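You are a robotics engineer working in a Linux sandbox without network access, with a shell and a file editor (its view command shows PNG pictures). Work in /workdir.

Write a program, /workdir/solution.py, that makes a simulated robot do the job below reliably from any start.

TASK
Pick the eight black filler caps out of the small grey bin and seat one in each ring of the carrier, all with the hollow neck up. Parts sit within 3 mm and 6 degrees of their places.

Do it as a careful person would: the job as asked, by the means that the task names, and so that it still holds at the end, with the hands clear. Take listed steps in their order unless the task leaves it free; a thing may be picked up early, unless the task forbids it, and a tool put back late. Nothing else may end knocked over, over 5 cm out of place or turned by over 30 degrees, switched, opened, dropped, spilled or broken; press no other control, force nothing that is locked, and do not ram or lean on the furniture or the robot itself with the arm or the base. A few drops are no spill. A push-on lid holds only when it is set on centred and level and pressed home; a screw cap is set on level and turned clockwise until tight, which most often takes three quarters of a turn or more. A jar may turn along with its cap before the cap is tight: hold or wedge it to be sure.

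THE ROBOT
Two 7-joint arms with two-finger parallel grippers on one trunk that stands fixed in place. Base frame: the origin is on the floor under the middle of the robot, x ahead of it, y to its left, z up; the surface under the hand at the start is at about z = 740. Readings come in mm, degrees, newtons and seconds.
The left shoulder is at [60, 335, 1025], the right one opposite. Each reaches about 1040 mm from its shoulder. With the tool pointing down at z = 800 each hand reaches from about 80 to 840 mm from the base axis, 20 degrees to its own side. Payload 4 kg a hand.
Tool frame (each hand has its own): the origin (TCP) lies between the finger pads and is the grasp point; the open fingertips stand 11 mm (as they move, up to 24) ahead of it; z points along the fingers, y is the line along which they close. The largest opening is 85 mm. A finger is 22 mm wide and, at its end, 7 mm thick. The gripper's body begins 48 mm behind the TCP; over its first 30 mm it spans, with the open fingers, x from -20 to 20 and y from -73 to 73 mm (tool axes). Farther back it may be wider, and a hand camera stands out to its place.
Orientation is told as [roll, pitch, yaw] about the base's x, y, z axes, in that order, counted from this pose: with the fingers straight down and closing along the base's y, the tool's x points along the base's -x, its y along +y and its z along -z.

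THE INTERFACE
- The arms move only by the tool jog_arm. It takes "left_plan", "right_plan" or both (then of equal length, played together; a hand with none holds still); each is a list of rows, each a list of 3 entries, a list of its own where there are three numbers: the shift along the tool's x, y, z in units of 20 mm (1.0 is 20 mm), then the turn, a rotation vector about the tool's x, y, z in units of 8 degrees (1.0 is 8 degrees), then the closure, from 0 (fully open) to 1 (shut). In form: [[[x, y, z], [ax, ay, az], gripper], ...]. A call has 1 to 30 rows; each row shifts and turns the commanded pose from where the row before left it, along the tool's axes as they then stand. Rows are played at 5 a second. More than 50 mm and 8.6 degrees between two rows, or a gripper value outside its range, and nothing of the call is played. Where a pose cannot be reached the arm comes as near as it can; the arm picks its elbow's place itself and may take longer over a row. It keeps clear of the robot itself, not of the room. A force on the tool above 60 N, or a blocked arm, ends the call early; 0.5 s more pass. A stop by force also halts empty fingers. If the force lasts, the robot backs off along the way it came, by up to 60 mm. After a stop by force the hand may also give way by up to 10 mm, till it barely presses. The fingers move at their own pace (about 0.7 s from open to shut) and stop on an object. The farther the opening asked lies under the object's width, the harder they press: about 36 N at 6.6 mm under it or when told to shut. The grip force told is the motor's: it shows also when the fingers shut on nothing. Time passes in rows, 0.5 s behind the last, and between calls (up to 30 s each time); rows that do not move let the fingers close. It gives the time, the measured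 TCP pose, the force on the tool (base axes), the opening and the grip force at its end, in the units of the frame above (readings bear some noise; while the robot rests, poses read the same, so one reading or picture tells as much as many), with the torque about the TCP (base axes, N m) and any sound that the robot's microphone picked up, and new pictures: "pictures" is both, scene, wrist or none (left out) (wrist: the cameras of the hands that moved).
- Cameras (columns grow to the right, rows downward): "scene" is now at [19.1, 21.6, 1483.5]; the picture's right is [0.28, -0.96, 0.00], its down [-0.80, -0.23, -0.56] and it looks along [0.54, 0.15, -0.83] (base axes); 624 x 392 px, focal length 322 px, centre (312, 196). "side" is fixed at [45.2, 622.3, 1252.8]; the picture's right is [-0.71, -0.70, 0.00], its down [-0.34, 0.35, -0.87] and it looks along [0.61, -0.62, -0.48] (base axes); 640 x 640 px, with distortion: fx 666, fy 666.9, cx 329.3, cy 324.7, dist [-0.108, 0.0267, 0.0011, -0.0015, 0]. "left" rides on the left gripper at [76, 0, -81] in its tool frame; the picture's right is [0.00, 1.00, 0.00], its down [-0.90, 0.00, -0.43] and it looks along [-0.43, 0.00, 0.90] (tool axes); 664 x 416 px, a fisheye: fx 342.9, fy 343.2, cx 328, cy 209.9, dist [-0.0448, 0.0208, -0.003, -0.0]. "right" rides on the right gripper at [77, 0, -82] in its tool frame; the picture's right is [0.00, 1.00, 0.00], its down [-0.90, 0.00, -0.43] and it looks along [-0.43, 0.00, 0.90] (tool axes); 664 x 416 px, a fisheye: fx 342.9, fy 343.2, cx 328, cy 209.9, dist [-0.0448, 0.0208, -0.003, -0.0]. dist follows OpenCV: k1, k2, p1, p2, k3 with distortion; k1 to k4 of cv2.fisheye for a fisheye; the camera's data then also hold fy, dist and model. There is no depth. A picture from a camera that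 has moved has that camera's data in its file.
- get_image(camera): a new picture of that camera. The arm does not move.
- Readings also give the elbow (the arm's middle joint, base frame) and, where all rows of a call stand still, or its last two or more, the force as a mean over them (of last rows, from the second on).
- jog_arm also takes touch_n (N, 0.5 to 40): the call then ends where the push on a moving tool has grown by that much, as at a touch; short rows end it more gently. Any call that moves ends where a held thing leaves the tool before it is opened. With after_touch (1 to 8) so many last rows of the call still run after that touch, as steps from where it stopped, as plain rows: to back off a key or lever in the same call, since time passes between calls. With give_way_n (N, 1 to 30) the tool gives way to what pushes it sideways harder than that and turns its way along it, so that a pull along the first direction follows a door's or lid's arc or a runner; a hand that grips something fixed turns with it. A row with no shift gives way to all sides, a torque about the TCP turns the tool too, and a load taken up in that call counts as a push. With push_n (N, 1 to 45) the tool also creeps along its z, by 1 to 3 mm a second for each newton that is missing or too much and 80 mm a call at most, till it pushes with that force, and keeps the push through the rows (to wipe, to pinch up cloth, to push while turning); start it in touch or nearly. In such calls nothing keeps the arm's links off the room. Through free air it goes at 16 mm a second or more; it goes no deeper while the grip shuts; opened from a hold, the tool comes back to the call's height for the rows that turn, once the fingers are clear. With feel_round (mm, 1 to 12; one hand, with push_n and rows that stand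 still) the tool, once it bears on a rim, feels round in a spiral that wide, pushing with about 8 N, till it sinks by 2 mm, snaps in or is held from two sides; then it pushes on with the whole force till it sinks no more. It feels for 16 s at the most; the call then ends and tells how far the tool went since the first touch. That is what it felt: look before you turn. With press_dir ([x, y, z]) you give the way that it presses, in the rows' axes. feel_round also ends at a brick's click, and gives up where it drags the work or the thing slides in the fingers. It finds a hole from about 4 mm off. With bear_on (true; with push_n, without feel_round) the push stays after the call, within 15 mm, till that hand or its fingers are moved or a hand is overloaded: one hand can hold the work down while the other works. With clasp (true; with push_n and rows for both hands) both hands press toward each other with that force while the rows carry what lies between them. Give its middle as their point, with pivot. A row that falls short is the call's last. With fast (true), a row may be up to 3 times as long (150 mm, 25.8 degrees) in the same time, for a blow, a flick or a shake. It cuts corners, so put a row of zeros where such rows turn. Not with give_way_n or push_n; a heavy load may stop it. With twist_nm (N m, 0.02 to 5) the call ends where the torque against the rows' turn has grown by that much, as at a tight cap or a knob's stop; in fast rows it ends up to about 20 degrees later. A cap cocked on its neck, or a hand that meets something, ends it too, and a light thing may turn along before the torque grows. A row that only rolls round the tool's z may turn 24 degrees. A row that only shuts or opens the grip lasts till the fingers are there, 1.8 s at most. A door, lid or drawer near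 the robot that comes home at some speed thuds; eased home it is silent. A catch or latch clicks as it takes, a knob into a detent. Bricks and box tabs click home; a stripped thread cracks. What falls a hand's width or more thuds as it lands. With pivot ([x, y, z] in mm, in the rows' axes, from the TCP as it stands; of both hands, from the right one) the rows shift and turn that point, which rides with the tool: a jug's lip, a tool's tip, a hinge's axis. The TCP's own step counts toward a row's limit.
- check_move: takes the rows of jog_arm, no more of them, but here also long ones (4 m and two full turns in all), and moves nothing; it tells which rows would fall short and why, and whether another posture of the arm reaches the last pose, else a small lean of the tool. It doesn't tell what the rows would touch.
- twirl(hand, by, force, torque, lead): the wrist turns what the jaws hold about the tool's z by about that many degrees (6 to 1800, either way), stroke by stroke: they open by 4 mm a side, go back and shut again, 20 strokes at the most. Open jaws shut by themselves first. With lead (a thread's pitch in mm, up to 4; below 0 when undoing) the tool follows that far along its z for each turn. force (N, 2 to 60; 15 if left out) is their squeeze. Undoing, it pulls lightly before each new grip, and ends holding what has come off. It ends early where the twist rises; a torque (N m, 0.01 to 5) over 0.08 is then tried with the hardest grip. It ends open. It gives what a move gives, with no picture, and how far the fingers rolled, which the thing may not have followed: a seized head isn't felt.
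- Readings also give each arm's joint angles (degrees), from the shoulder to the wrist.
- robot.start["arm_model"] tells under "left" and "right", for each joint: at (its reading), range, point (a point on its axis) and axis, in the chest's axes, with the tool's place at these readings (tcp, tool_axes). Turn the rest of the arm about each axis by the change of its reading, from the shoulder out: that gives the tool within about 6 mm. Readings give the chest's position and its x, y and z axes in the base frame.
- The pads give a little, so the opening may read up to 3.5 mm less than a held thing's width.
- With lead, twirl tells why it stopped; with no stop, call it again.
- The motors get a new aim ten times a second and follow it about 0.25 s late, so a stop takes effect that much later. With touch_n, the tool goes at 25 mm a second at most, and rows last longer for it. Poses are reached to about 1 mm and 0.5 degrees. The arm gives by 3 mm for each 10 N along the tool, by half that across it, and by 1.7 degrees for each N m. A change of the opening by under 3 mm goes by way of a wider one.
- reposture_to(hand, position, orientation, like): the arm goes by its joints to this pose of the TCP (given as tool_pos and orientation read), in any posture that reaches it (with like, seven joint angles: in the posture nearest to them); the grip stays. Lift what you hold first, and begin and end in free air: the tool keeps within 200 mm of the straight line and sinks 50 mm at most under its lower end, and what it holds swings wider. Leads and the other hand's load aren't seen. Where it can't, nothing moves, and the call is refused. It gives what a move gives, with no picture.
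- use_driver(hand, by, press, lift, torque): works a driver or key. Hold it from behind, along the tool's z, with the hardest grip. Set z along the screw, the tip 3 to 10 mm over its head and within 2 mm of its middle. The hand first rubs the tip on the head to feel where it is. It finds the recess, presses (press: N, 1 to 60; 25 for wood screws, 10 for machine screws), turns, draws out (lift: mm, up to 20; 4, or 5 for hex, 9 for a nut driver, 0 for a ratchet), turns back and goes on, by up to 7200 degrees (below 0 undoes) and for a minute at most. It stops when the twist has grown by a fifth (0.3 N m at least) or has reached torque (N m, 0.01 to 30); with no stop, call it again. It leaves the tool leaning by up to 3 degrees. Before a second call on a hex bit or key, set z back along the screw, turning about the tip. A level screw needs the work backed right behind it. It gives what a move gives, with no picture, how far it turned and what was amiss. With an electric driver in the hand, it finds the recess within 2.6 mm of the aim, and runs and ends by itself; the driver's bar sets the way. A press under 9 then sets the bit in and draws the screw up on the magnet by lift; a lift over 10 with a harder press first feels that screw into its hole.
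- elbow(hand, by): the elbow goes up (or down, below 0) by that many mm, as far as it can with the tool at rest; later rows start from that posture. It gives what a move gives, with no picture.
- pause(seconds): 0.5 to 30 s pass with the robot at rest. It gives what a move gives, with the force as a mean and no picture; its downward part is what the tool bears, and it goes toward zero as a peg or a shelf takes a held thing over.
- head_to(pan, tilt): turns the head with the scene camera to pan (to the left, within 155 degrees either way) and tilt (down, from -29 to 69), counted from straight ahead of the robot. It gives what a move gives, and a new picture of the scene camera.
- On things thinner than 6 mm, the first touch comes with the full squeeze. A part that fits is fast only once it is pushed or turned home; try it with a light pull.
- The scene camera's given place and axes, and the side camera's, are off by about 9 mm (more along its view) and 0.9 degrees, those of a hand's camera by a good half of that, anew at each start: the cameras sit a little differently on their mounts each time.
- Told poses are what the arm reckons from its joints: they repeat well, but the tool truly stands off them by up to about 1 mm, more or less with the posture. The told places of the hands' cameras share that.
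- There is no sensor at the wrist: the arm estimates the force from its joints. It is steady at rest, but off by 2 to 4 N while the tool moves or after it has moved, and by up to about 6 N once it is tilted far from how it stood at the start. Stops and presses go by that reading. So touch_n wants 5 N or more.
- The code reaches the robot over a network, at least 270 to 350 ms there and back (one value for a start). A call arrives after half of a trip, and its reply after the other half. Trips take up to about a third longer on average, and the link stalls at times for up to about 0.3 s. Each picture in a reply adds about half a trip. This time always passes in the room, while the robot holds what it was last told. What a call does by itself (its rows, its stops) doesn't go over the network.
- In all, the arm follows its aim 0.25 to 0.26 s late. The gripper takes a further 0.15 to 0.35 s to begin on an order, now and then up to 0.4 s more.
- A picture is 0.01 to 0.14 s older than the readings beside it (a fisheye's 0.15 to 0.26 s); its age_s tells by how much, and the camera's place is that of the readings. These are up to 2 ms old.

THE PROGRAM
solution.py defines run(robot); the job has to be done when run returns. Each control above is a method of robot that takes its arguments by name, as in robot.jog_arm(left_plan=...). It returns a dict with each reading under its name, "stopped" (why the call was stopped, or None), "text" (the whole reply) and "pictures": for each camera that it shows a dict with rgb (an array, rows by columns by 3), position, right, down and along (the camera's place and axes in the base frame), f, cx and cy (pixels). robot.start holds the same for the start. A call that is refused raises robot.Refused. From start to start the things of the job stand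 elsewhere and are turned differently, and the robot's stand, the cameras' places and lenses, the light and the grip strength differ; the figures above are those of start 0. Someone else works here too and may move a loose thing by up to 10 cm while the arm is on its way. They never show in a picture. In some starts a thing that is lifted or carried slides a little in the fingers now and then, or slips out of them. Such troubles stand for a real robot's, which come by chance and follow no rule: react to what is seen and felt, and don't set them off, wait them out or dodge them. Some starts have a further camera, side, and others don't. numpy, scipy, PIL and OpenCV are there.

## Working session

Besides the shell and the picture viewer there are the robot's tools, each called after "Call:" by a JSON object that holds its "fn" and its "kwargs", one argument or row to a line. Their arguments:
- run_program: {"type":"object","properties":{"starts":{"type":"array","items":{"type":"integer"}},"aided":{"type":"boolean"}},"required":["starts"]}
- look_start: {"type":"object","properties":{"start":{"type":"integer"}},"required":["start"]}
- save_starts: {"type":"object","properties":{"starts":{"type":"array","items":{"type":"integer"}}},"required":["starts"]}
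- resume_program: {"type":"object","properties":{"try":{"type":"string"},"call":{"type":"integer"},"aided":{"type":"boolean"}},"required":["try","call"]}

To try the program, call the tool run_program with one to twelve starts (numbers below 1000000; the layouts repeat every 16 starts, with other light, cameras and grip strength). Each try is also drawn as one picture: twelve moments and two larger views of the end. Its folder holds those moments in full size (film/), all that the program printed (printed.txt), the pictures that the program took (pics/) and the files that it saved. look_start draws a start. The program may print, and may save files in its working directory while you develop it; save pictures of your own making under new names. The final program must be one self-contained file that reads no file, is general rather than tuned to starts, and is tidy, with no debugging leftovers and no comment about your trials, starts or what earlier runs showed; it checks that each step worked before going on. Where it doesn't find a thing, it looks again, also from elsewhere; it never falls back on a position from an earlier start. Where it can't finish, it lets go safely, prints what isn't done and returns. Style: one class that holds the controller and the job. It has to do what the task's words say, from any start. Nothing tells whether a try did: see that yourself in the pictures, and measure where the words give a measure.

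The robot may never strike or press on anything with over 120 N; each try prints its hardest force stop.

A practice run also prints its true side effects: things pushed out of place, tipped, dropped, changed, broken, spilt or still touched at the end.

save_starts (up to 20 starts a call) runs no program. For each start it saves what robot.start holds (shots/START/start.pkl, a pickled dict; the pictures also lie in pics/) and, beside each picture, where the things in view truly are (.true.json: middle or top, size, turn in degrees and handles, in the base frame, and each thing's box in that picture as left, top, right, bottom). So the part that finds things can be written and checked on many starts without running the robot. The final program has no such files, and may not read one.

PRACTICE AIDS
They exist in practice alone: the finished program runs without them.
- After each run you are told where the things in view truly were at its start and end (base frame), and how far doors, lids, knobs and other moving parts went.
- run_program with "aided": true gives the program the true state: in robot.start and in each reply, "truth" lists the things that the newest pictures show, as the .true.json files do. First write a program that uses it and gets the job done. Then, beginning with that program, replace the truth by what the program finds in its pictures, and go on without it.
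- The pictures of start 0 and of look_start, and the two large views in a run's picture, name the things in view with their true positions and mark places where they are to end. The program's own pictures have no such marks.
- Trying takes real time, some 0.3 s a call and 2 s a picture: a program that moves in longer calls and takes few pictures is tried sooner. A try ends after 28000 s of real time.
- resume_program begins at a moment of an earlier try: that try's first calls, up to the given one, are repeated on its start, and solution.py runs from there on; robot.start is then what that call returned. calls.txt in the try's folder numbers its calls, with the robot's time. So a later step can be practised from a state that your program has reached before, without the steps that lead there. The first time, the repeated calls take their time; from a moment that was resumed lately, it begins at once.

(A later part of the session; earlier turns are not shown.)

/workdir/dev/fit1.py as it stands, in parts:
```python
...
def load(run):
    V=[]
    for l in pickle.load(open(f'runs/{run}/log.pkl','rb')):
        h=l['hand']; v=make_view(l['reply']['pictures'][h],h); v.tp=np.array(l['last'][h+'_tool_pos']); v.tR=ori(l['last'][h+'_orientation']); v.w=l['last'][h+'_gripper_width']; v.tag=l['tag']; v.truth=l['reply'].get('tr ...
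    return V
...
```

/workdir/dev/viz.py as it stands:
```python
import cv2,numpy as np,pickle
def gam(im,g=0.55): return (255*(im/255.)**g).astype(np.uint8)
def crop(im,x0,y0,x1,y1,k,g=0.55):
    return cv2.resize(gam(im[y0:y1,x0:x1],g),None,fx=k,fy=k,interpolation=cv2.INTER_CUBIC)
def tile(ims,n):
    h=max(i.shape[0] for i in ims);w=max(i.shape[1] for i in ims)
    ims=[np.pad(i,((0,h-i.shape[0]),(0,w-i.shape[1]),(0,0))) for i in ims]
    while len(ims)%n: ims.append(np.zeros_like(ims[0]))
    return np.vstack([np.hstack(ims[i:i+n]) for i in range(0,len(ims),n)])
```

View /workdir/start0/pics/000_scene.png

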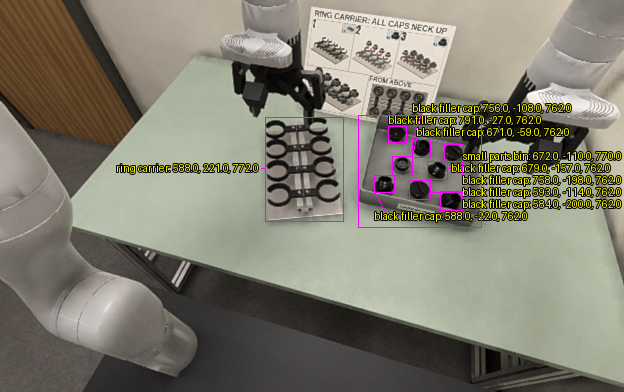

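```bash
cd /workdir && cat dev/collect.py dev/fit4.py dev/fit2.py && python3 -c "
import pickle
L=pickle.load(open('runs/006_start1/log.pkl','rb'))
print(L[0].keys()); print(L[1].keys())
print({k:(v if k!='rgb' else v.shape) for k,v in L[1]['pictures']['left'].items()})
for t in L[0]['truth']: print(t)
print(L[0]['arm_model']['left'])
print(L[1]['text'])
"; cat runs/006_start9/calls.txt; cat runs/006_start9/printed.txt
```

```text
def run(robot):
    x=X(robot); T0=time.time(); L=[dict(robot.start)]
    def go(goals,g=0.):
        rows={h:[] for h in goals}
        for h,(p,yaws) in goals.items():
            p0,Ra=x.pose(h); p=np.array(p,float)
            for i,yw in enumerate(yaws):
                pp=p0+(p-p0)/(len(yaws)-i); rows[h]+=x.rows(h,pp,ori([0,0,yw]),g,45,8.2,p0,Ra); p0,Ra=pp,ori([0,0,yw])
        n=max(len(r) for r in rows.values())+3
        for h in rows: rows[h]+=[[[0,0,0],[0,0,0],g]]*(n-len(rows[h]))
        x.last=robot.jog_arm(**{h+'_plan':r for h,r in rows.items()},pictures='wrist'); L.append(x.last)
    tr={t['name']:np.array(t['centre']) for t in robot.start['truth']}
    c,b=tr['ring carrier'],tr['small parts bin']
    go({'left':([c[0],c[1]-30,1000],[90]),'right':([b[0]-20,b[1]-50,1000],[-90])})
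    go({'left':([c[0],c[1]+60,980],[180,270]),'right':([b[0]-20,b[1]-90,1000],[-180,-270])})
    x.last=robot.pause(seconds=1); L.append(x.last)
    pickle.dump(L,open('log.pkl','wb'))
    print('real',T0,time.time(),x.last['t'])
from fit1 import *
import fit1
from fit2 import cap
from base import frame
MR=np.stack([[0,1,0],[-.9026,0,-.4305],[-.4305,0,.9026]],1); MR=Rotation.from_matrix(MR).as_matrix()
def setfix(v,c):
    v.eye=v.tp+v.tR@(np.array([76.5,0,-81])+MR@c[:3]); v.axes=v.tR@MR@rot(c[3:6])
fit1.setfix=setfix
def L(run):
    V=load(run)
    for v in V: v.tR=v.told[1]@MR.T
    return V
V2,V4,V5=L('002_start0'),L('004_start0'),L('005_start0')
V=[v for v in V2+V4+V5 if v.hand=='left']; V=[V[i] for i in (0,1,2,3,4,5,8,9,10,11,12,15)]
x0=np.r_[588,221,740,22,-5,3,-13,-1.1,.3,.1,0,80,64,33.5,29,24,48,54,63,33.5]
sig=np.r_[2,2,.01,1,3,3,3,.5,.5,.5,1,np.ones(9)*3]
terms=lambda x:[(v,sh,x[:3],rot([0,0,x[3]])) for sh in [carrier(x[11:])] for v in V]
x,M=general(x0,sig,terms,V,lambda x,v:x[4:11],reaches=(5,3,2,2),verbose=False)
print(x[:4],x[4:11],x[11:]); cl=x[4:11]
def pads(g,w):
    x0,x1,dy0,dy1,dt,yo=g
    tip=11+(np.sqrt(57.1**2-(37.6-(85-w)/2)**2)-43)*13/14.1+dt
    B=[];E=[]
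    for s in(-1,1):
        a,b=yo+s*(w/2+dy0),yo+s*(w/2+dy1); B.append(((x0,min(a,b),tip-38),(x1,max(a,b),tip)))
        E+=[line([x0+5,a,tip],[x1-5,a,tip],10),line([x0,a,tip-5],[x0,a,tip-32],14),line([x1,b,tip-4],[x1,b,tip-7],3)]
    return NS(tubes=[],boxes=B,edges=np.vstack(E),sides=[],own=True)
VV=[V[i] for i in (7,10)]
terms=lambda x:[(v,pads(np.r_[-11,11,x],v.w),v.tp,v.tR) for v in VV]
x,M=general(np.array([0,7,0,0.]),np.ones(4)*2,terms,VV,lambda x,v:cl,reaches=(4,3,2,2))
print('pads',x)
ims=[draw(*terms(x)[1],k=4)[950:1500,600:2100]]
# caps seen by the right camera
VR=[v for v in V2+V4 if v.hand=='right'][:8]
def cappose(c,yaw,tilt):
    return np.array(c,float),rot([0,0,yaw])@rot([tilt,0,0])
tr=[t for t in VR[0].truth if 'cap' in t['name']]
for sgn in (1,-1):
    def terms2(x):
        sh=cap(x[7:15]); T=[]
        for i,t in enumerate(tr):
            p=x[15+3*i:18+3*i]; c,R=cappose([p[0],p[1],762.5],p[2],180 if t['tilt']==0 else sgn*18.4)
            T+=[(v,sh,c,R) for v in VR if np.linalg.norm(v.tp-c)<330]
        return T
    x0=np.r_[np.zeros(7),27,-9.5,-3.5,18.2,3,19,16,18,np.ravel([[*t['centre'][:2],t['yaw']] for t in tr])]
    x,M=general(x0,np.r_[5,5,8,1,1,1,.01,np.ones(8)*1.5,np.tile([2,2,5],8)],terms2,VR,lambda x,v:x[:7],reaches=(14,8,4,2,2))
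    print(sgn,x[:7],'cap',x[7:15],(x-x0)[15:].reshape(-1,3).T)
    if sgn==1: cr=x[:7]; xs=x.copy()
pickle.dump((cl,cr),open('dev/cams0.pkl','wb'))
im=None
for T in terms2(xs):
    if T[0] is VR[5]: im=draw(*T,k=2,im=im)
cv2.imwrite('v/a.png',tile(ims+[im[150:800]],1))
from fit1 import *
xc=pickle.load(open('dev/x_car.pkl','rb')); cl=xc[4:11]
V4=load('004_start0'); V5=load('005_start0'); V2=load('002_start0')
for v in V4+V5: print(v.hand,v.tag,(v.tR.T@(v.told[0]-v.tp)),(v.tR.T@v.told[1][:,2]).round(4)*100,v.w)
def cap(g):
    rf,za,zb,rc,zt,rn,ze,re=g
    T=[(0,0,za,zb,0,rf),(0,0,zb,zt,0,rc),(0,0,zt,ze,0,rn),(0,0,ze,17.5,0,re)]
    E=[circle(0,0,z,r,n=64) for z,r in ((za,rf),(zb,rf),(ze,rn),(17.5,re))]
    return NS(tubes=T,boxes=[((-20,-3,-17.5),(20,3,za))],edges=np.vstack(E),sides=[(za+1,zb-1,rf,2),(zb+1,zt-1,rc,4),(zt+1,ze,rn,8)])
def pads(g,w):
    x0,x1,dy0,dy1,dt,yo=g
    tip=11+(np.sqrt(57.1**2-(37.6-(85-w)/2)**2)-43)*13/14.1+dt
    B=[];E=[]
    for s in(-1,1):
        a,b=yo+s*(w/2+dy0),yo+s*(w/2+dy1); B.append(((x0,min(a,b),tip-38),(x1,max(a,b),tip)))
        E+=[line([x0+4,a,tip],[x1-4,a,tip],10),line([x0,a,tip-5],[x0,a,tip-30],14),line([x1,b,tip-2.5],[x1,b,tip-7],4),line([x1,a+s*1.5,tip],[x1,b-s*1.5,tip],4)]
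    return NS(tubes=[],boxes=B,edges=np.vstack(E),sides=[],own=True)
if __name__=='__main__':
    VV=[v for v in V4+V5 if v.hand=='left' and v.tag in('capside','leaflet','ring')]
    VV=[VV[i] for i in (0,1,2,3,6,9,10,11)]
    terms=lambda x:[(v,pads(x,v.w),v.tp,v.tR) for v in VV]
    x,M=general(np.array([-11,11,0,7,0,0.]),np.ones(6)*2,terms,VV,lambda x,v:cl,reaches=(6,3,2,2))
    print('pads',x)
    ims=[draw(*terms(x)[4],k=4)[950:1500,600:2100]]
    VV=[V5[1],V5[3],V5[4],V5[2]]
    from base import frame
    def terms2(x):
        sh=cap(x[10:]); return [(v,sh,x[o:o+3],rot([x[o+3],0,x[o+4]])@frame([0,1,0],[1,0,0] if o==0 else [0,0,1])) for v,o in zip(VV,(0,0,0,5))]
    x0=np.r_[479,6,949,0,0,480,6,949,0,0,27,-9.5,-3.5,18.2,3,19,16,18]
    x,M=general(x0,np.r_[np.ones(10)*2,np.ones(8)*1.5],terms2,VV,lambda x,v:cl,reaches=(8,5,3,2,2))
    print(x[:10],'cap',x[10:])
    ims.append(np.hstack([draw(*terms2(x)[i],k=5)[600:1150,1400:2000] for i in (0,1)]))
    cv2.imwrite('v/a.png',tile(ims,1))
dict_keys(['stopped', 'text', 't', 'left_tool_pos', 'left_orientation', 'left_force', 'left_moment', 'left_gripper_width', 'left_finger_force', 'left_joint angles', 'left_elbow', 'right_tool_pos', 'right_orientation', 'right_force', 'right_moment', 'right_gripper_width', 'right_finger_force', 'right_joint angles', 'right_elbow', 'chest position', 'chest axes', 'head pan, tilt', 'truth', 'pictures', 'arm_model'])
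dict_keys(['stopped', 'text', 't', 'left_tool_pos', 'left_orientation', 'left_force', 'left_mean force', 'left_moment', 'left_gripper_width', 'left_finger_force', 'left_joint angles', 'left_elbow', 'right_tool_pos', 'right_orientation', 'right_force', 'right_mean force', 'right_moment', 'right_gripper_width', 'right_finger_force', 'right_joint angles', 'right_elbow', "left joints allow a turn about the tool's z of", "right joints allow a turn about the tool's z of", 'chest position', 'chest axes', 'head pan, tilt', 'truth', 'pictures'])
{'position': array([ 640.1,  181.3, 1080.2]), 'right': array([-1.0e+00, -8.0e-04, -2.5e-03]), 'down': array([-0.0019,  0.9024,  0.4309]), 'along': array([ 0.0018,  0.4309, -0.9024]), 'f': 342.9, 'cx': 328.0, 'cy': 209.9, 'fy': 343.2, 'dist': array([-0.0448,  0.0208, -0.003 , -0.    ]), 'model': 'fisheye', 'age_s': 0.206, 'rgb': (416, 664, 3)}
{'name': 'ring carrier', 'centre': [640.0, 290.0, 772.0], 'size': [330.0, 200.0, 64.0], 'yaw': 177.0, 'tilt': 0, 'foot_top_z': [740.0, 804.0]}
{'name': 'black filler cap', 'centre': [588.0, -22.0, 762.0], 'size': [54.0, 54.0, 35.0], 'yaw': -70.0, 'tilt': 162, 'foot_top_z': [737.0, 787.0]}
{'name': 'black filler cap', 'centre': [486.0, 123.0, 757.0], 'size': [54.0, 54.0, 35.0], 'yaw': -96.0, 'tilt': 0, 'foot_top_z': [740.0, 775.0]}
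{'name': 'black filler cap', 'centre': [584.0, -200.0, 762.0], 'size': [54.0, 54.0, 35.0], 'yaw': 160.0, 'tilt': 162, 'foot_top_z': [737.0, 787.0]}
{'name': 'black filler cap', 'centre': [671.0, -59.0, 762.0], 'size': [54.0, 54.0, 35.0], 'yaw': 70.0, 'tilt': 162, 'foot_top_z': [737.0, 787.0]}
{'name': 'black filler cap', 'centre': [679.0, -157.0, 762.0], 'size': [54.0, 54.0, 35.0], 'yaw': -140.0, 'tilt': 162, 'foot_top_z': [737.0, 787.0]}
{'name': 'black filler cap', 'centre': [773.0, 117.0, 757.0], 'size': [54.0, 54.0, 35.0], 'yaw': -37.0, 'tilt': 0, 'foot_top_z': [740.0, 775.0]}
{'name': 'black filler cap', 'centre': [756.0, -108.0, 762.0], 'size': [54.0, 54.0, 35.0], 'yaw': 115.0, 'tilt': 162, 'foot_top_z': [737.0, 787.0]}
{'name': 'black filler cap', 'centre': [769.0, -307.0, 757.0], 'size': [54.0, 54.0, 35.0], 'yaw': -67.0, 'tilt': 0, 'foot_top_z': [740.0, 775.0]}
{'name': 'small parts bin', 'centre': [672.0, -110.0, 770.0], 'size': [300.0, 300.0, 60.0], 'yaw': -90.0, 'tilt': 0, 'foot_top_z': [740.0, 800.0]}
{'at': [-34.32, 41.91, -76.52, 82.78, 40.51, 86.5, 139.16], 'range': [[-175.0, 175.0], [-126.0, 126.0], [-175.0, 175.0], [2.0, 145.0], [-175.0, 175.0], [-117.0, 117.0], [-175.0, 175.0]], 'point': [[60.0, 330.0, -128.4], [57.0, 334.4, 0.0], [169.4, 418.9, 156.6], [282.5, 494.3, 317.3], [437.0, 354.5, 308.7], [516.9, 285.3, 302.3], [516.6, 285.0, 134.8]], 'axis': [[0.0, 0.0, -1.0], [-0.5639, 0.8259, 0.0], [0.5516, 0.3766, 0.7442], [0.4662, 0.6006, -0.6495], [0.7555, -0.6524, -0.061], [0.6535, 0.7569, -0.0015], [-0.0009, -0.0012, -1.0]], 'slides': [False, False, False, False, False, False, False], 'tcp': [516.5, 284.8, -7.2], 'tool_axes': [[-1.0, -0.0006, 0.0009], [-0.0006, 1.0, -0.0012], [-0.0009, -0.0012, -1.0]]}
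t: 3.5
left_tool_pos: [640.2, 259.3, 999.4]
left_orientation: [-0.2, -0.1, 90.0]
left_force: [-0.1, -0.4, -0.7]
left_mean force: [0.1, -0.66, -0.99]
left_moment: [-0.2, 0.07, -0.09]
left_gripper_width: 85.1
left_finger_force: 0.1
left_joint angles: [-11.7, 47.2, -47.2, 55.5, 32.8, 88.4, 64.4]
left_elbow: [358.0, 399.0, 1313.8]
right_tool_pos: [652.4, -159.7, 999.3]
right_orientation: [0.1, 0.1, -90.0]
right_force: [0.3, -0.1, -1.1]
right_mean force: [0.81, -0.36, -0.48]
right_moment: [-0.06, 0.16, -0.13]
right_gripper_width: 85.1
right_finger_force: 0.1
right_joint angles: [11.4, 46.5, -12.4, 45.6, 8.9, 88.5, 69.8]
right_elbow: [358.8, -275.0, 1315.2]
left joints allow a turn about the tool's z of: [120.0, -270.0]
right joints allow a turn about the tool's z of: [270.0, -120.0]
chest position: [0.1, 0.0, 1024.9]
chest axes: [[1.0, 0.0, 0.0], [0.0, 1.0, 0.0], [0.0, 0.0, 1.0]]
head pan, tilt: [4.3, 50.4]
1 2.5 s jog_arm
2 3.8 s jog_arm
3 6.0 s pause
real 1798030949.3705006 1798030962.9820898 6.0
```

```bash
cd /workdir && python3 -c "
import pickle,glob
L=pickle.load(open('runs/006_start9/log.pkl','rb'))
print(L[1]['text'][:900]);print('---');print(L[2]['text'][:1200])
import numpy as np
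for f in sorted(glob.glob('runs/006_*/log.pkl')):
    L=pickle.load(open(f,'rb'))
    print(f, L[0]['left_tool_pos'],L[0]['right_tool_pos'],L[0]['left_orientation'],L[0]['right_orientation'], [L[i]['stopped'] for i in (1,2)], np.round(np.array(L[2]['left_tool_pos'])-L[3]['left_tool_pos'],1),np.round(np.array(L[2]['left_orientation'])-L[3]['left_orientation'],1), list(L[0]['pictures']), L[0]['left_joint angles'][2], L[0]['right_joint angles'][2], L[0]['left_elbow'],L[0]['right_elbow'])
"
python3 - <<'E'
import sys; sys.path.insert(0,'/workdir/dev')
from viz import *
import glob
ims=[]
for s in (1,6,9,13):
    L=pickle.load(open(f'/workdir/runs/006_start{s}/log.pkl','rb'))
    for i,h in ((0,'left'),(0,'right'),(1,'left'),(1,'right')):
        ims.append(cv2.resize(L[i]['pictures'][h]['rgb'][...,::-1],None,fx=.72,fy=.72,interpolation=cv2.INTER_AREA))
cv2.imwrite('/workdir/v/a.png',tile(ims,4))
E
```

```text
t: 2.5
left_tool_pos: [535.2, 78.5, 1027.5]
left_orientation: [-0.1, 0.1, 57.5]
left_force: [-1.1, 2.6, 0.8]
left_moment: [-0.51, -0.28, -0.12]
left_gripper_width: 85.1
left_finger_force: 0.1
left_joint angles: [22.7, 32.9, -9.5, 65.2, 5.1, 82.1, 91.1]
left_elbow: [272.0, 246.9, 1378.8]
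right_tool_pos: [546.4, -354.0, 1016.7]
right_orientation: [0.1, -0.1, -51.9]
right_force: [1.4, 1.6, -0.5]
right_moment: [-0.47, -0.02, 0.03]
right_gripper_width: 85.1
right_finger_force: 0.2
right_joint angles: [34.7, 66.6, 115.9, 80.4, -68.7, 117.4, -175.5]
right_elbow: [388.0, -121.1, 1186.1]
right hand out of reach, approached as far as the arm can: row 7 (row 7: joint 6, 7 at its end (1 is at the shoulder); short by 11.0 mm and 6.0 degrees)
left joints allow a turn about the tool's z of: [110.0, -300.0]
right joints allow a turn about the tool's z of: [0.0, -360.0]
chest position: [0.0, -0.2, 1024.8
---
t: 3.8
left_tool_pos: [536.8, 80.6, 1025.0]
left_orientation: [-0.1, 0.0, 65.4]
left_force: [-0.5, 1.0, 1.6]
left_moment: [-0.37, -0.21, -0.13]
left_gripper_width: 85.1
left_finger_force: 0.1
left_joint angles: [23.3, 32.9, -7.8, 65.5, 4.3, 81.7, 84.1]
left_elbow: [272.1, 244.8, 1377.9]
right_tool_pos: [545.4, -354.9, 1017.4]
right_orientation: [0.1, -0.1, -51.8]
right_force: [0.6, 0.5, 0.0]
right_moment: [-0.2, -0.06, -0.03]
right_gripper_width: 85.1
right_finger_force: 0.1
right_joint angles: [34.7, 66.5, 115.9, 80.5, -68.5, 117.4, -175.2]
right_elbow: [387.0, -120.9, 1186.9]
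right hand out of reach, approached as far as the arm can: row 1 (row 1: joint 6, 7 at its end (1 is at the shoulder); short by 3.0 mm and 8.0 degrees)
left joints allow a turn about the tool's z of: [100.0, -290.0]
right joints allow a turn about the tool's z of: [0.0, -360.0]
chest position: [0.0, -0.2, 1024.8]
chest axes: [[1.0, 0.0, 0.0], [0.0, 1.0, 0.0], [0.0, 0.0, 1.0]]
head pan, tilt: [-6.1, 51.0]
runs/006_start1/log.pkl [516.5, 285.0, 1017.4] [443.4, -122.0, 1059.1] [-0.1, 0.1, 0.1] [0.0, 0.0, 0.0] [None, None] [0.1 0.  0.1] [0. 0. 0.] ['scene', 'right', 'left', 'side'] -76.5 -37.3 [281.8, 494.0, 1342.0] [212.0, -329.2, 1417.1]
runs/006_start12/log.pkl [448.9, 102.0, 1084.0] [440.2, -318.6, 1064.1] [0.0, -0.1, 0.1] [0.0, 0.0, 0.0] [None, None] [0. 0. 0.] [0. 0. 0.] ['scene', 'right', 'left', 'side'] -23.5 -90.5 [203.9, 298.0, 1419.1] [202.0, -524.0, 1371.0]
runs/006_start13/log.pkl [454.1, 298.2, 1082.7] [517.2, -167.3, 1021.4] [0.0, 0.0, 0.0] [-0.1, 0.0, 0.1] [None, None] [0.1 0.  0.1] [0.1 0.  0. ] ['scene', 'right', 'left', 'side'] -63.5 -41.8 [171.0, 432.0, 1418.1] [272.0, -355.0, 1387.0]
runs/006_start14/log.pkl [532.2, 111.7, 1020.7] [460.6, -288.3, 1104.3] [0.0, -0.1, 0.0] [0.0, -0.1, 0.1] [None, None] [0.  0.  0.1] [0. 0. 0.] ['scene', 'right', 'left', 'side'] -33.2 -75.9 [290.9, 309.0, 1376.0] [199.2, -461.9, 1400.1]
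runs/006_start15/log.pkl [486.9, 240.6, 1042.3] [413.5, -201.9, 1081.3] [0.0, 0.1, 0.1] [0.0, 0.0, 0.0] [None, None] [0.  0.1 0. ] [0. 0. 0.] ['scene', 'right', 'left', 'side'] -21.8 -72.0 [198.9, 345.0, 1422.1] [184.1, -416.0, 1417.9]
runs/006_start19/log.pkl [482.8, 249.5, 1035.9] [422.4, -180.9, 1090.6] [0.0, 0.0, 0.1] [0.0, -0.1, 0.1] [None, None] [-0.1  0.   0. ] [0. 0. 0.] ['scene', 'right', 'left', 'side'] -39.6 -53.4 [206.0, 381.1, 1415.9] [174.9, -373.1, 1427.9]
runs/006_start2/log.pkl [512.4, 277.7, 1005.9] [440.8, -130.4, 1080.5] [-0.1, -0.1, 0.1] [0.0, 0.0, 0.0] [None, None] [0. 0. 0.] [0. 0. 0.] ['scene', 'right', 'left', 'side'] -76.3 -28.6 [285.0, 493.8, 1341.0] [190.9, -319.2, 1424.0]
runs/006_start26/log.pkl [483.9, 247.1, 1045.1] [499.7, -214.5, 1022.0] [0.0, -0.1, 0.0] [0.0, -0.1, 0.1] [None, None] [0. 0. 0.] [-0.1  0.   0. ] ['scene', 'right', 'left', 'side'] -21.7 -61.7 [193.0, 346.7, 1424.0] [267.1, -421.9, 1379.1]
runs/006_start5/log.pkl [503.0, 204.7, 1039.6] [450.4, -304.2, 1089.3] [0.0, 0.0, 0.1] [0.0, 0.0, 0.0] [None, None] [ 0.  -0.1  0. ] [0.  0.  0.1] ['scene', 'right', 'left', 'side'] -31.7 -83.4 [230.8, 350.9, 1408.9] [196.8, -489.8, 1390.0]
runs/006_start6/log.pkl [519.7, 158.7, 1002.2] [478.4, -257.5, 1041.2] [0.0, 0.0, 0.0] [0.0, 0.0, 0.1] [None, None] [ 0.   0.  -0.1] [0. 0. 0.] ['scene', 'right', 'left', 'side'] -32.7 -72.6 [270.0, 334.0, 1389.1] [241.1, -462.0, 1381.1]
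runs/006_start7/log.pkl [505.0, 199.9, 1031.1] [404.8, -218.9, 1103.9] [0.0, 0.0, 0.0] [0.0, -0.1, 0.0] [None, None] [0.  0.  0.1] [0. 0. 0.] ['scene', 'right', 'left', 'side'] -52.2 -86.4 [261.1, 392.0, 1389.0] [193.1, -451.9, 1405.0]
runs/006_start9/log.pkl [447.1, 107.2, 1073.7] [472.8, -411.8, 1040.9] [0.0, 0.0, 0.1] [0.0, 0.0, 0.1] [None, None] [0. 0. 0.] [0.  0.  0.1] ['scene', 'right', 'left', 'side'] -22.9 82.5 [201.8, 300.0, 1420.0] [247.0, -194.1, 1377.1]
```

View /workdir/v/a.png

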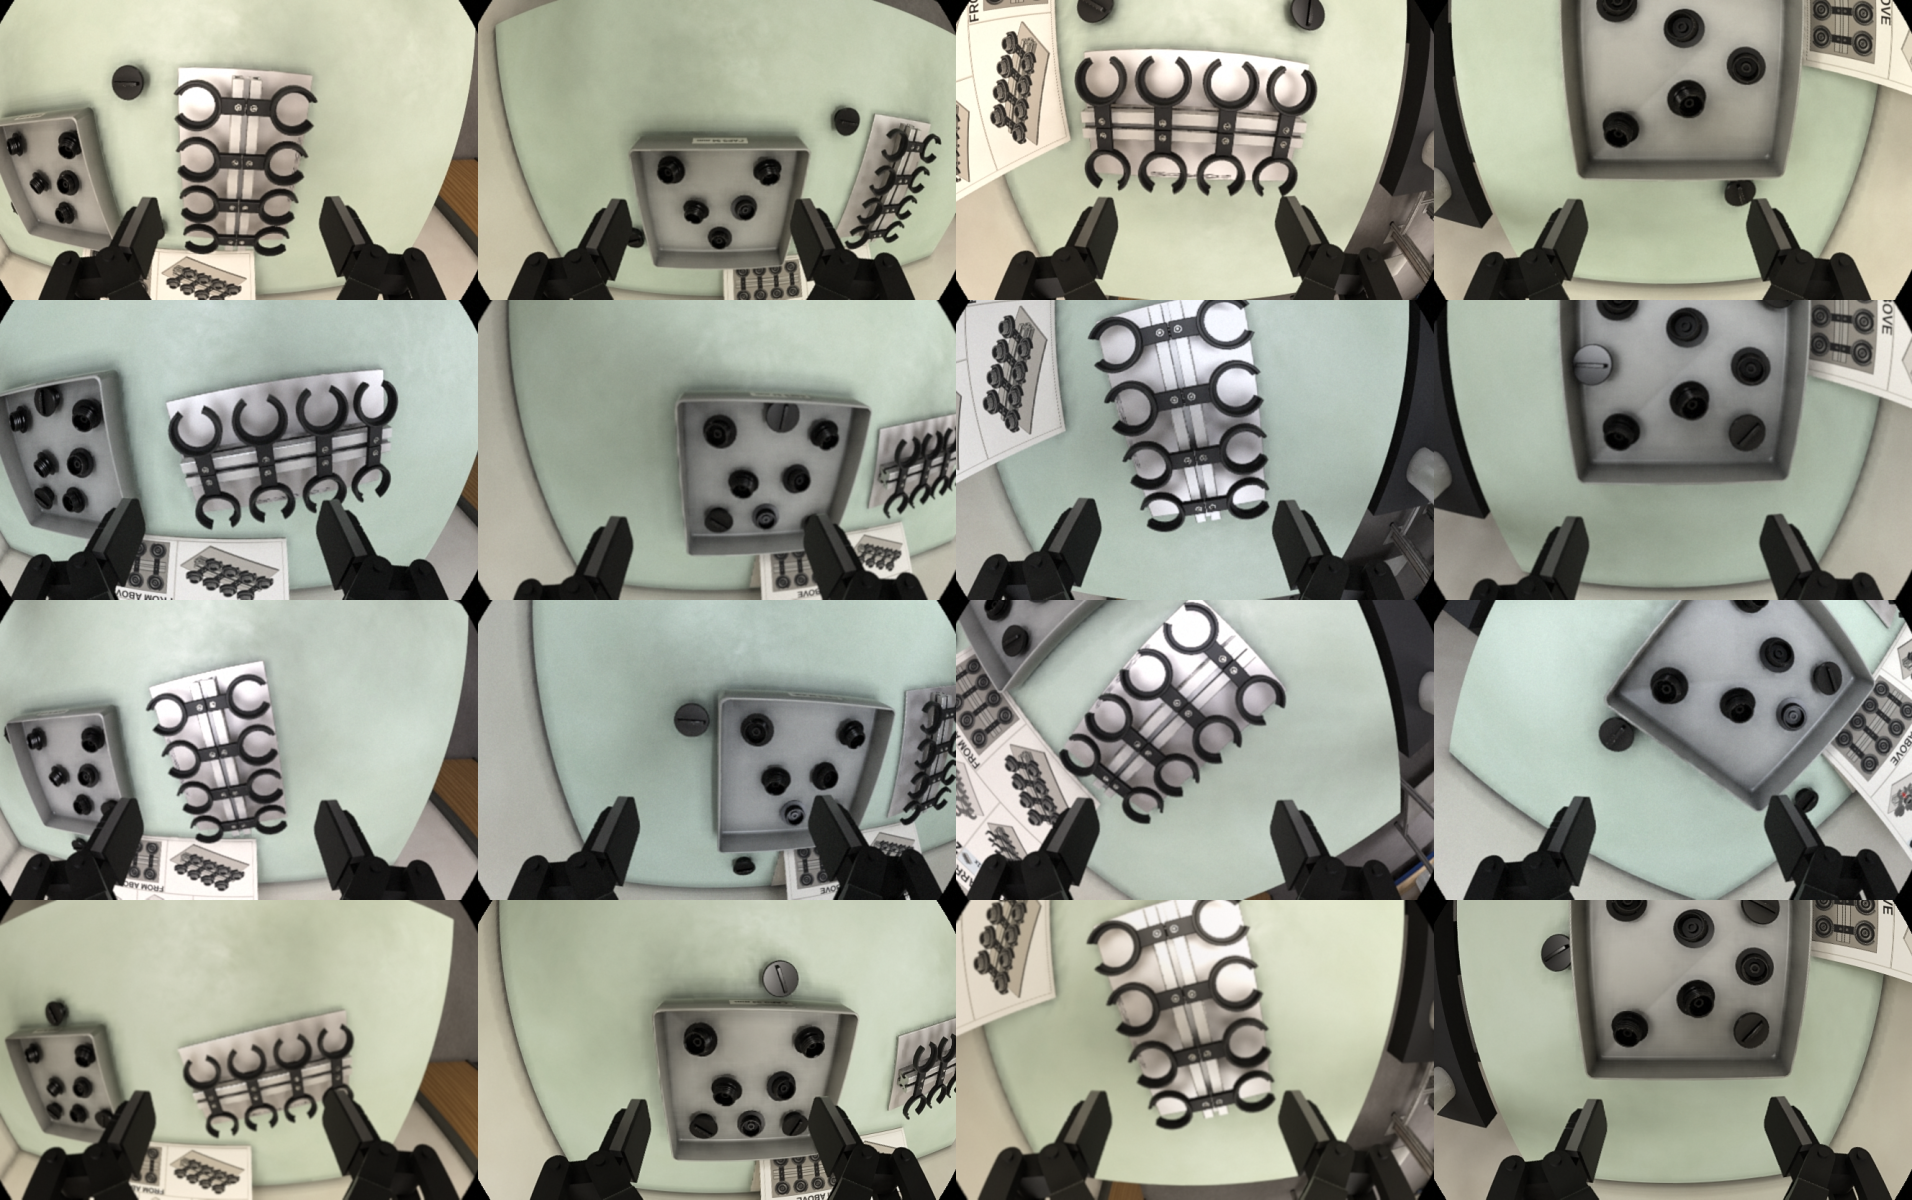

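```bash
cd /workdir && python3 - <<'E'
import sys; sys.path.insert(0,'/workdir/dev')
from viz import *
ims=[]
for run in ('002_start0','004_start0','005_start0'):
    L=pickle.load(open(f'runs/{run}/log.pkl','rb'))
    for i,e in enumerate(L):
        h=e['hand']
        if h not in('left','right'): continue
        print(run,i,e['tag'],h,e['last'][h+'_tool_pos'],e['last'][h+'_orientation'],e['last'][h+'_gripper_width'])
L=pickle.load(open(f'runs/002_start0/log.pkl','rb'))+pickle.load(open(f'runs/004_start0/log.pkl','rb'))
R=[e for e in L if e['hand']=='right']
ims=[crop(e['reply']['pictures']['right']['rgb'][...,::-1],130,30,530,330,1.6) for e in R[:6]]
cv2.imwrite('v/a.png',tile(ims,3))
E
```

```text
002_start0 0 carrier left [596.0, 217.5, 1005.2] [0.1, 22.0, 0.1] 85.1
002_start0 1 carrier left [534.8, 221.1, 990.6] [-0.2, -0.1, -0.1] 85.1
002_start0 2 carrier left [581.5, 209.2, 976.3] [0.1, 9.9, 60.1] 85.1
002_start0 3 carrier left [594.9, 208.4, 976.9] [0.3, 10.0, 120.1] 85.1
002_start0 4 carrier left [581.5, 233.2, 976.9] [0.4, 10.0, -59.9] 85.1
002_start0 5 carrier left [617.6, 221.3, 915.9] [-0.4, 24.5, -2.4] 85.1
002_start0 6 caps right [606.2, -110.4, 976.8] [0.0, 0.0, 0.1] 85.1
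002_start0 7 caps right [624.8, -113.9, 846.0] [0.3, 24.8, -0.2] 85.1
002_start0 8 caps right [579.1, -114.3, 868.8] [0.1, 0.0, 0.1] 85.1
002_start0 9 caps right [586.2, -127.0, 867.9] [-0.3, 0.2, 60.1] 85.1
002_start0 10 caps right [584.9, -100.2, 869.0] [-0.1, 0.2, -59.9] 85.1
002_start0 11 caps right [572.1, -90.1, 863.9] [-0.2, -20.2, 0.0] 85.1
004_start0 0 leaflet left [731.4, 95.1, 933.9] [-1.6, 85.0, 178.6] 85.1
004_start0 1 ring left [490.8, 351.9, 817.0] [77.3, 6.0, -154.9] 85.1
004_start0 2 ring left [518.4, 358.0, 819.2] [-75.7, -0.1, 0.3] 85.1
004_start0 3 ring left [509.5, 322.7, 794.2] [-0.1, 81.6, 106.6] 85.1
004_start0 4 ring left [524.8, 236.2, 841.3] [-0.3, 25.6, -89.9] 85.1
004_start0 5 above right [592.7, -114.4, 880.2] [-0.2, 0.0, -155.1] 85.1
004_start0 6 grip right [593.4, -113.5, 880.0] [0.3, 0.0, -155.1] 68.3
004_start0 7 grip right [592.9, -114.2, 879.9] [-0.2, 0.1, -154.6] 51.2
004_start0 8 grip right [592.8, -114.3, 879.9] [-0.2, 0.1, -155.1] 34.4
004_start0 9 grip right [592.8, -114.1, 879.9] [0.3, 0.0, -155.1] 21.3
004_start0 10 pre right [593.0, -114.0, 805.6] [-0.2, -0.2, -155.1] 21.3
004_start0 11 held right [593.3, -113.8, 798.5] [-0.1, -0.1, -154.8] 5.3
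004_start0 12 held right [593.3, -114.7, 899.1] [-0.2, -0.2, -154.7] 5.3
004_start0 13 held right [593.3, -114.7, 899.1] [-0.2, -0.2, -154.7] 5.3
004_start0 14 capside left [472.9, 46.3, 1006.0] [-9.1, 22.1, -134.7] 85.1
004_start0 15 capside left [440.1, 20.8, 1006.4] [12.7, 25.0, -174.5] 85.1
004_start0 16 capside left [422.1, -30.6, 949.9] [89.8, 0.0, -64.3] 85.1
004_start0 17 capside left [479.1, 97.9, 949.3] [-12.3, 88.7, 77.9] 85.1
005_start0 0 held right [480.0, -29.6, 949.4] [-89.7, 0.1, 179.8] 5.3
005_start0 1 capside left [479.5, -37.2, 1008.1] [0.0, 25.5, -90.0] 85.1
005_start0 2 capside left [479.5, -37.1, 1008.0] [0.0, 25.5, -90.0] 85.1
005_start0 3 capside left [480.7, -12.9, 1017.8] [0.0, 3.9, -89.8] 85.1
005_start0 4 capside left [473.8, 62.5, 1021.1] [-53.0, 31.4, -35.2] 85.1
```

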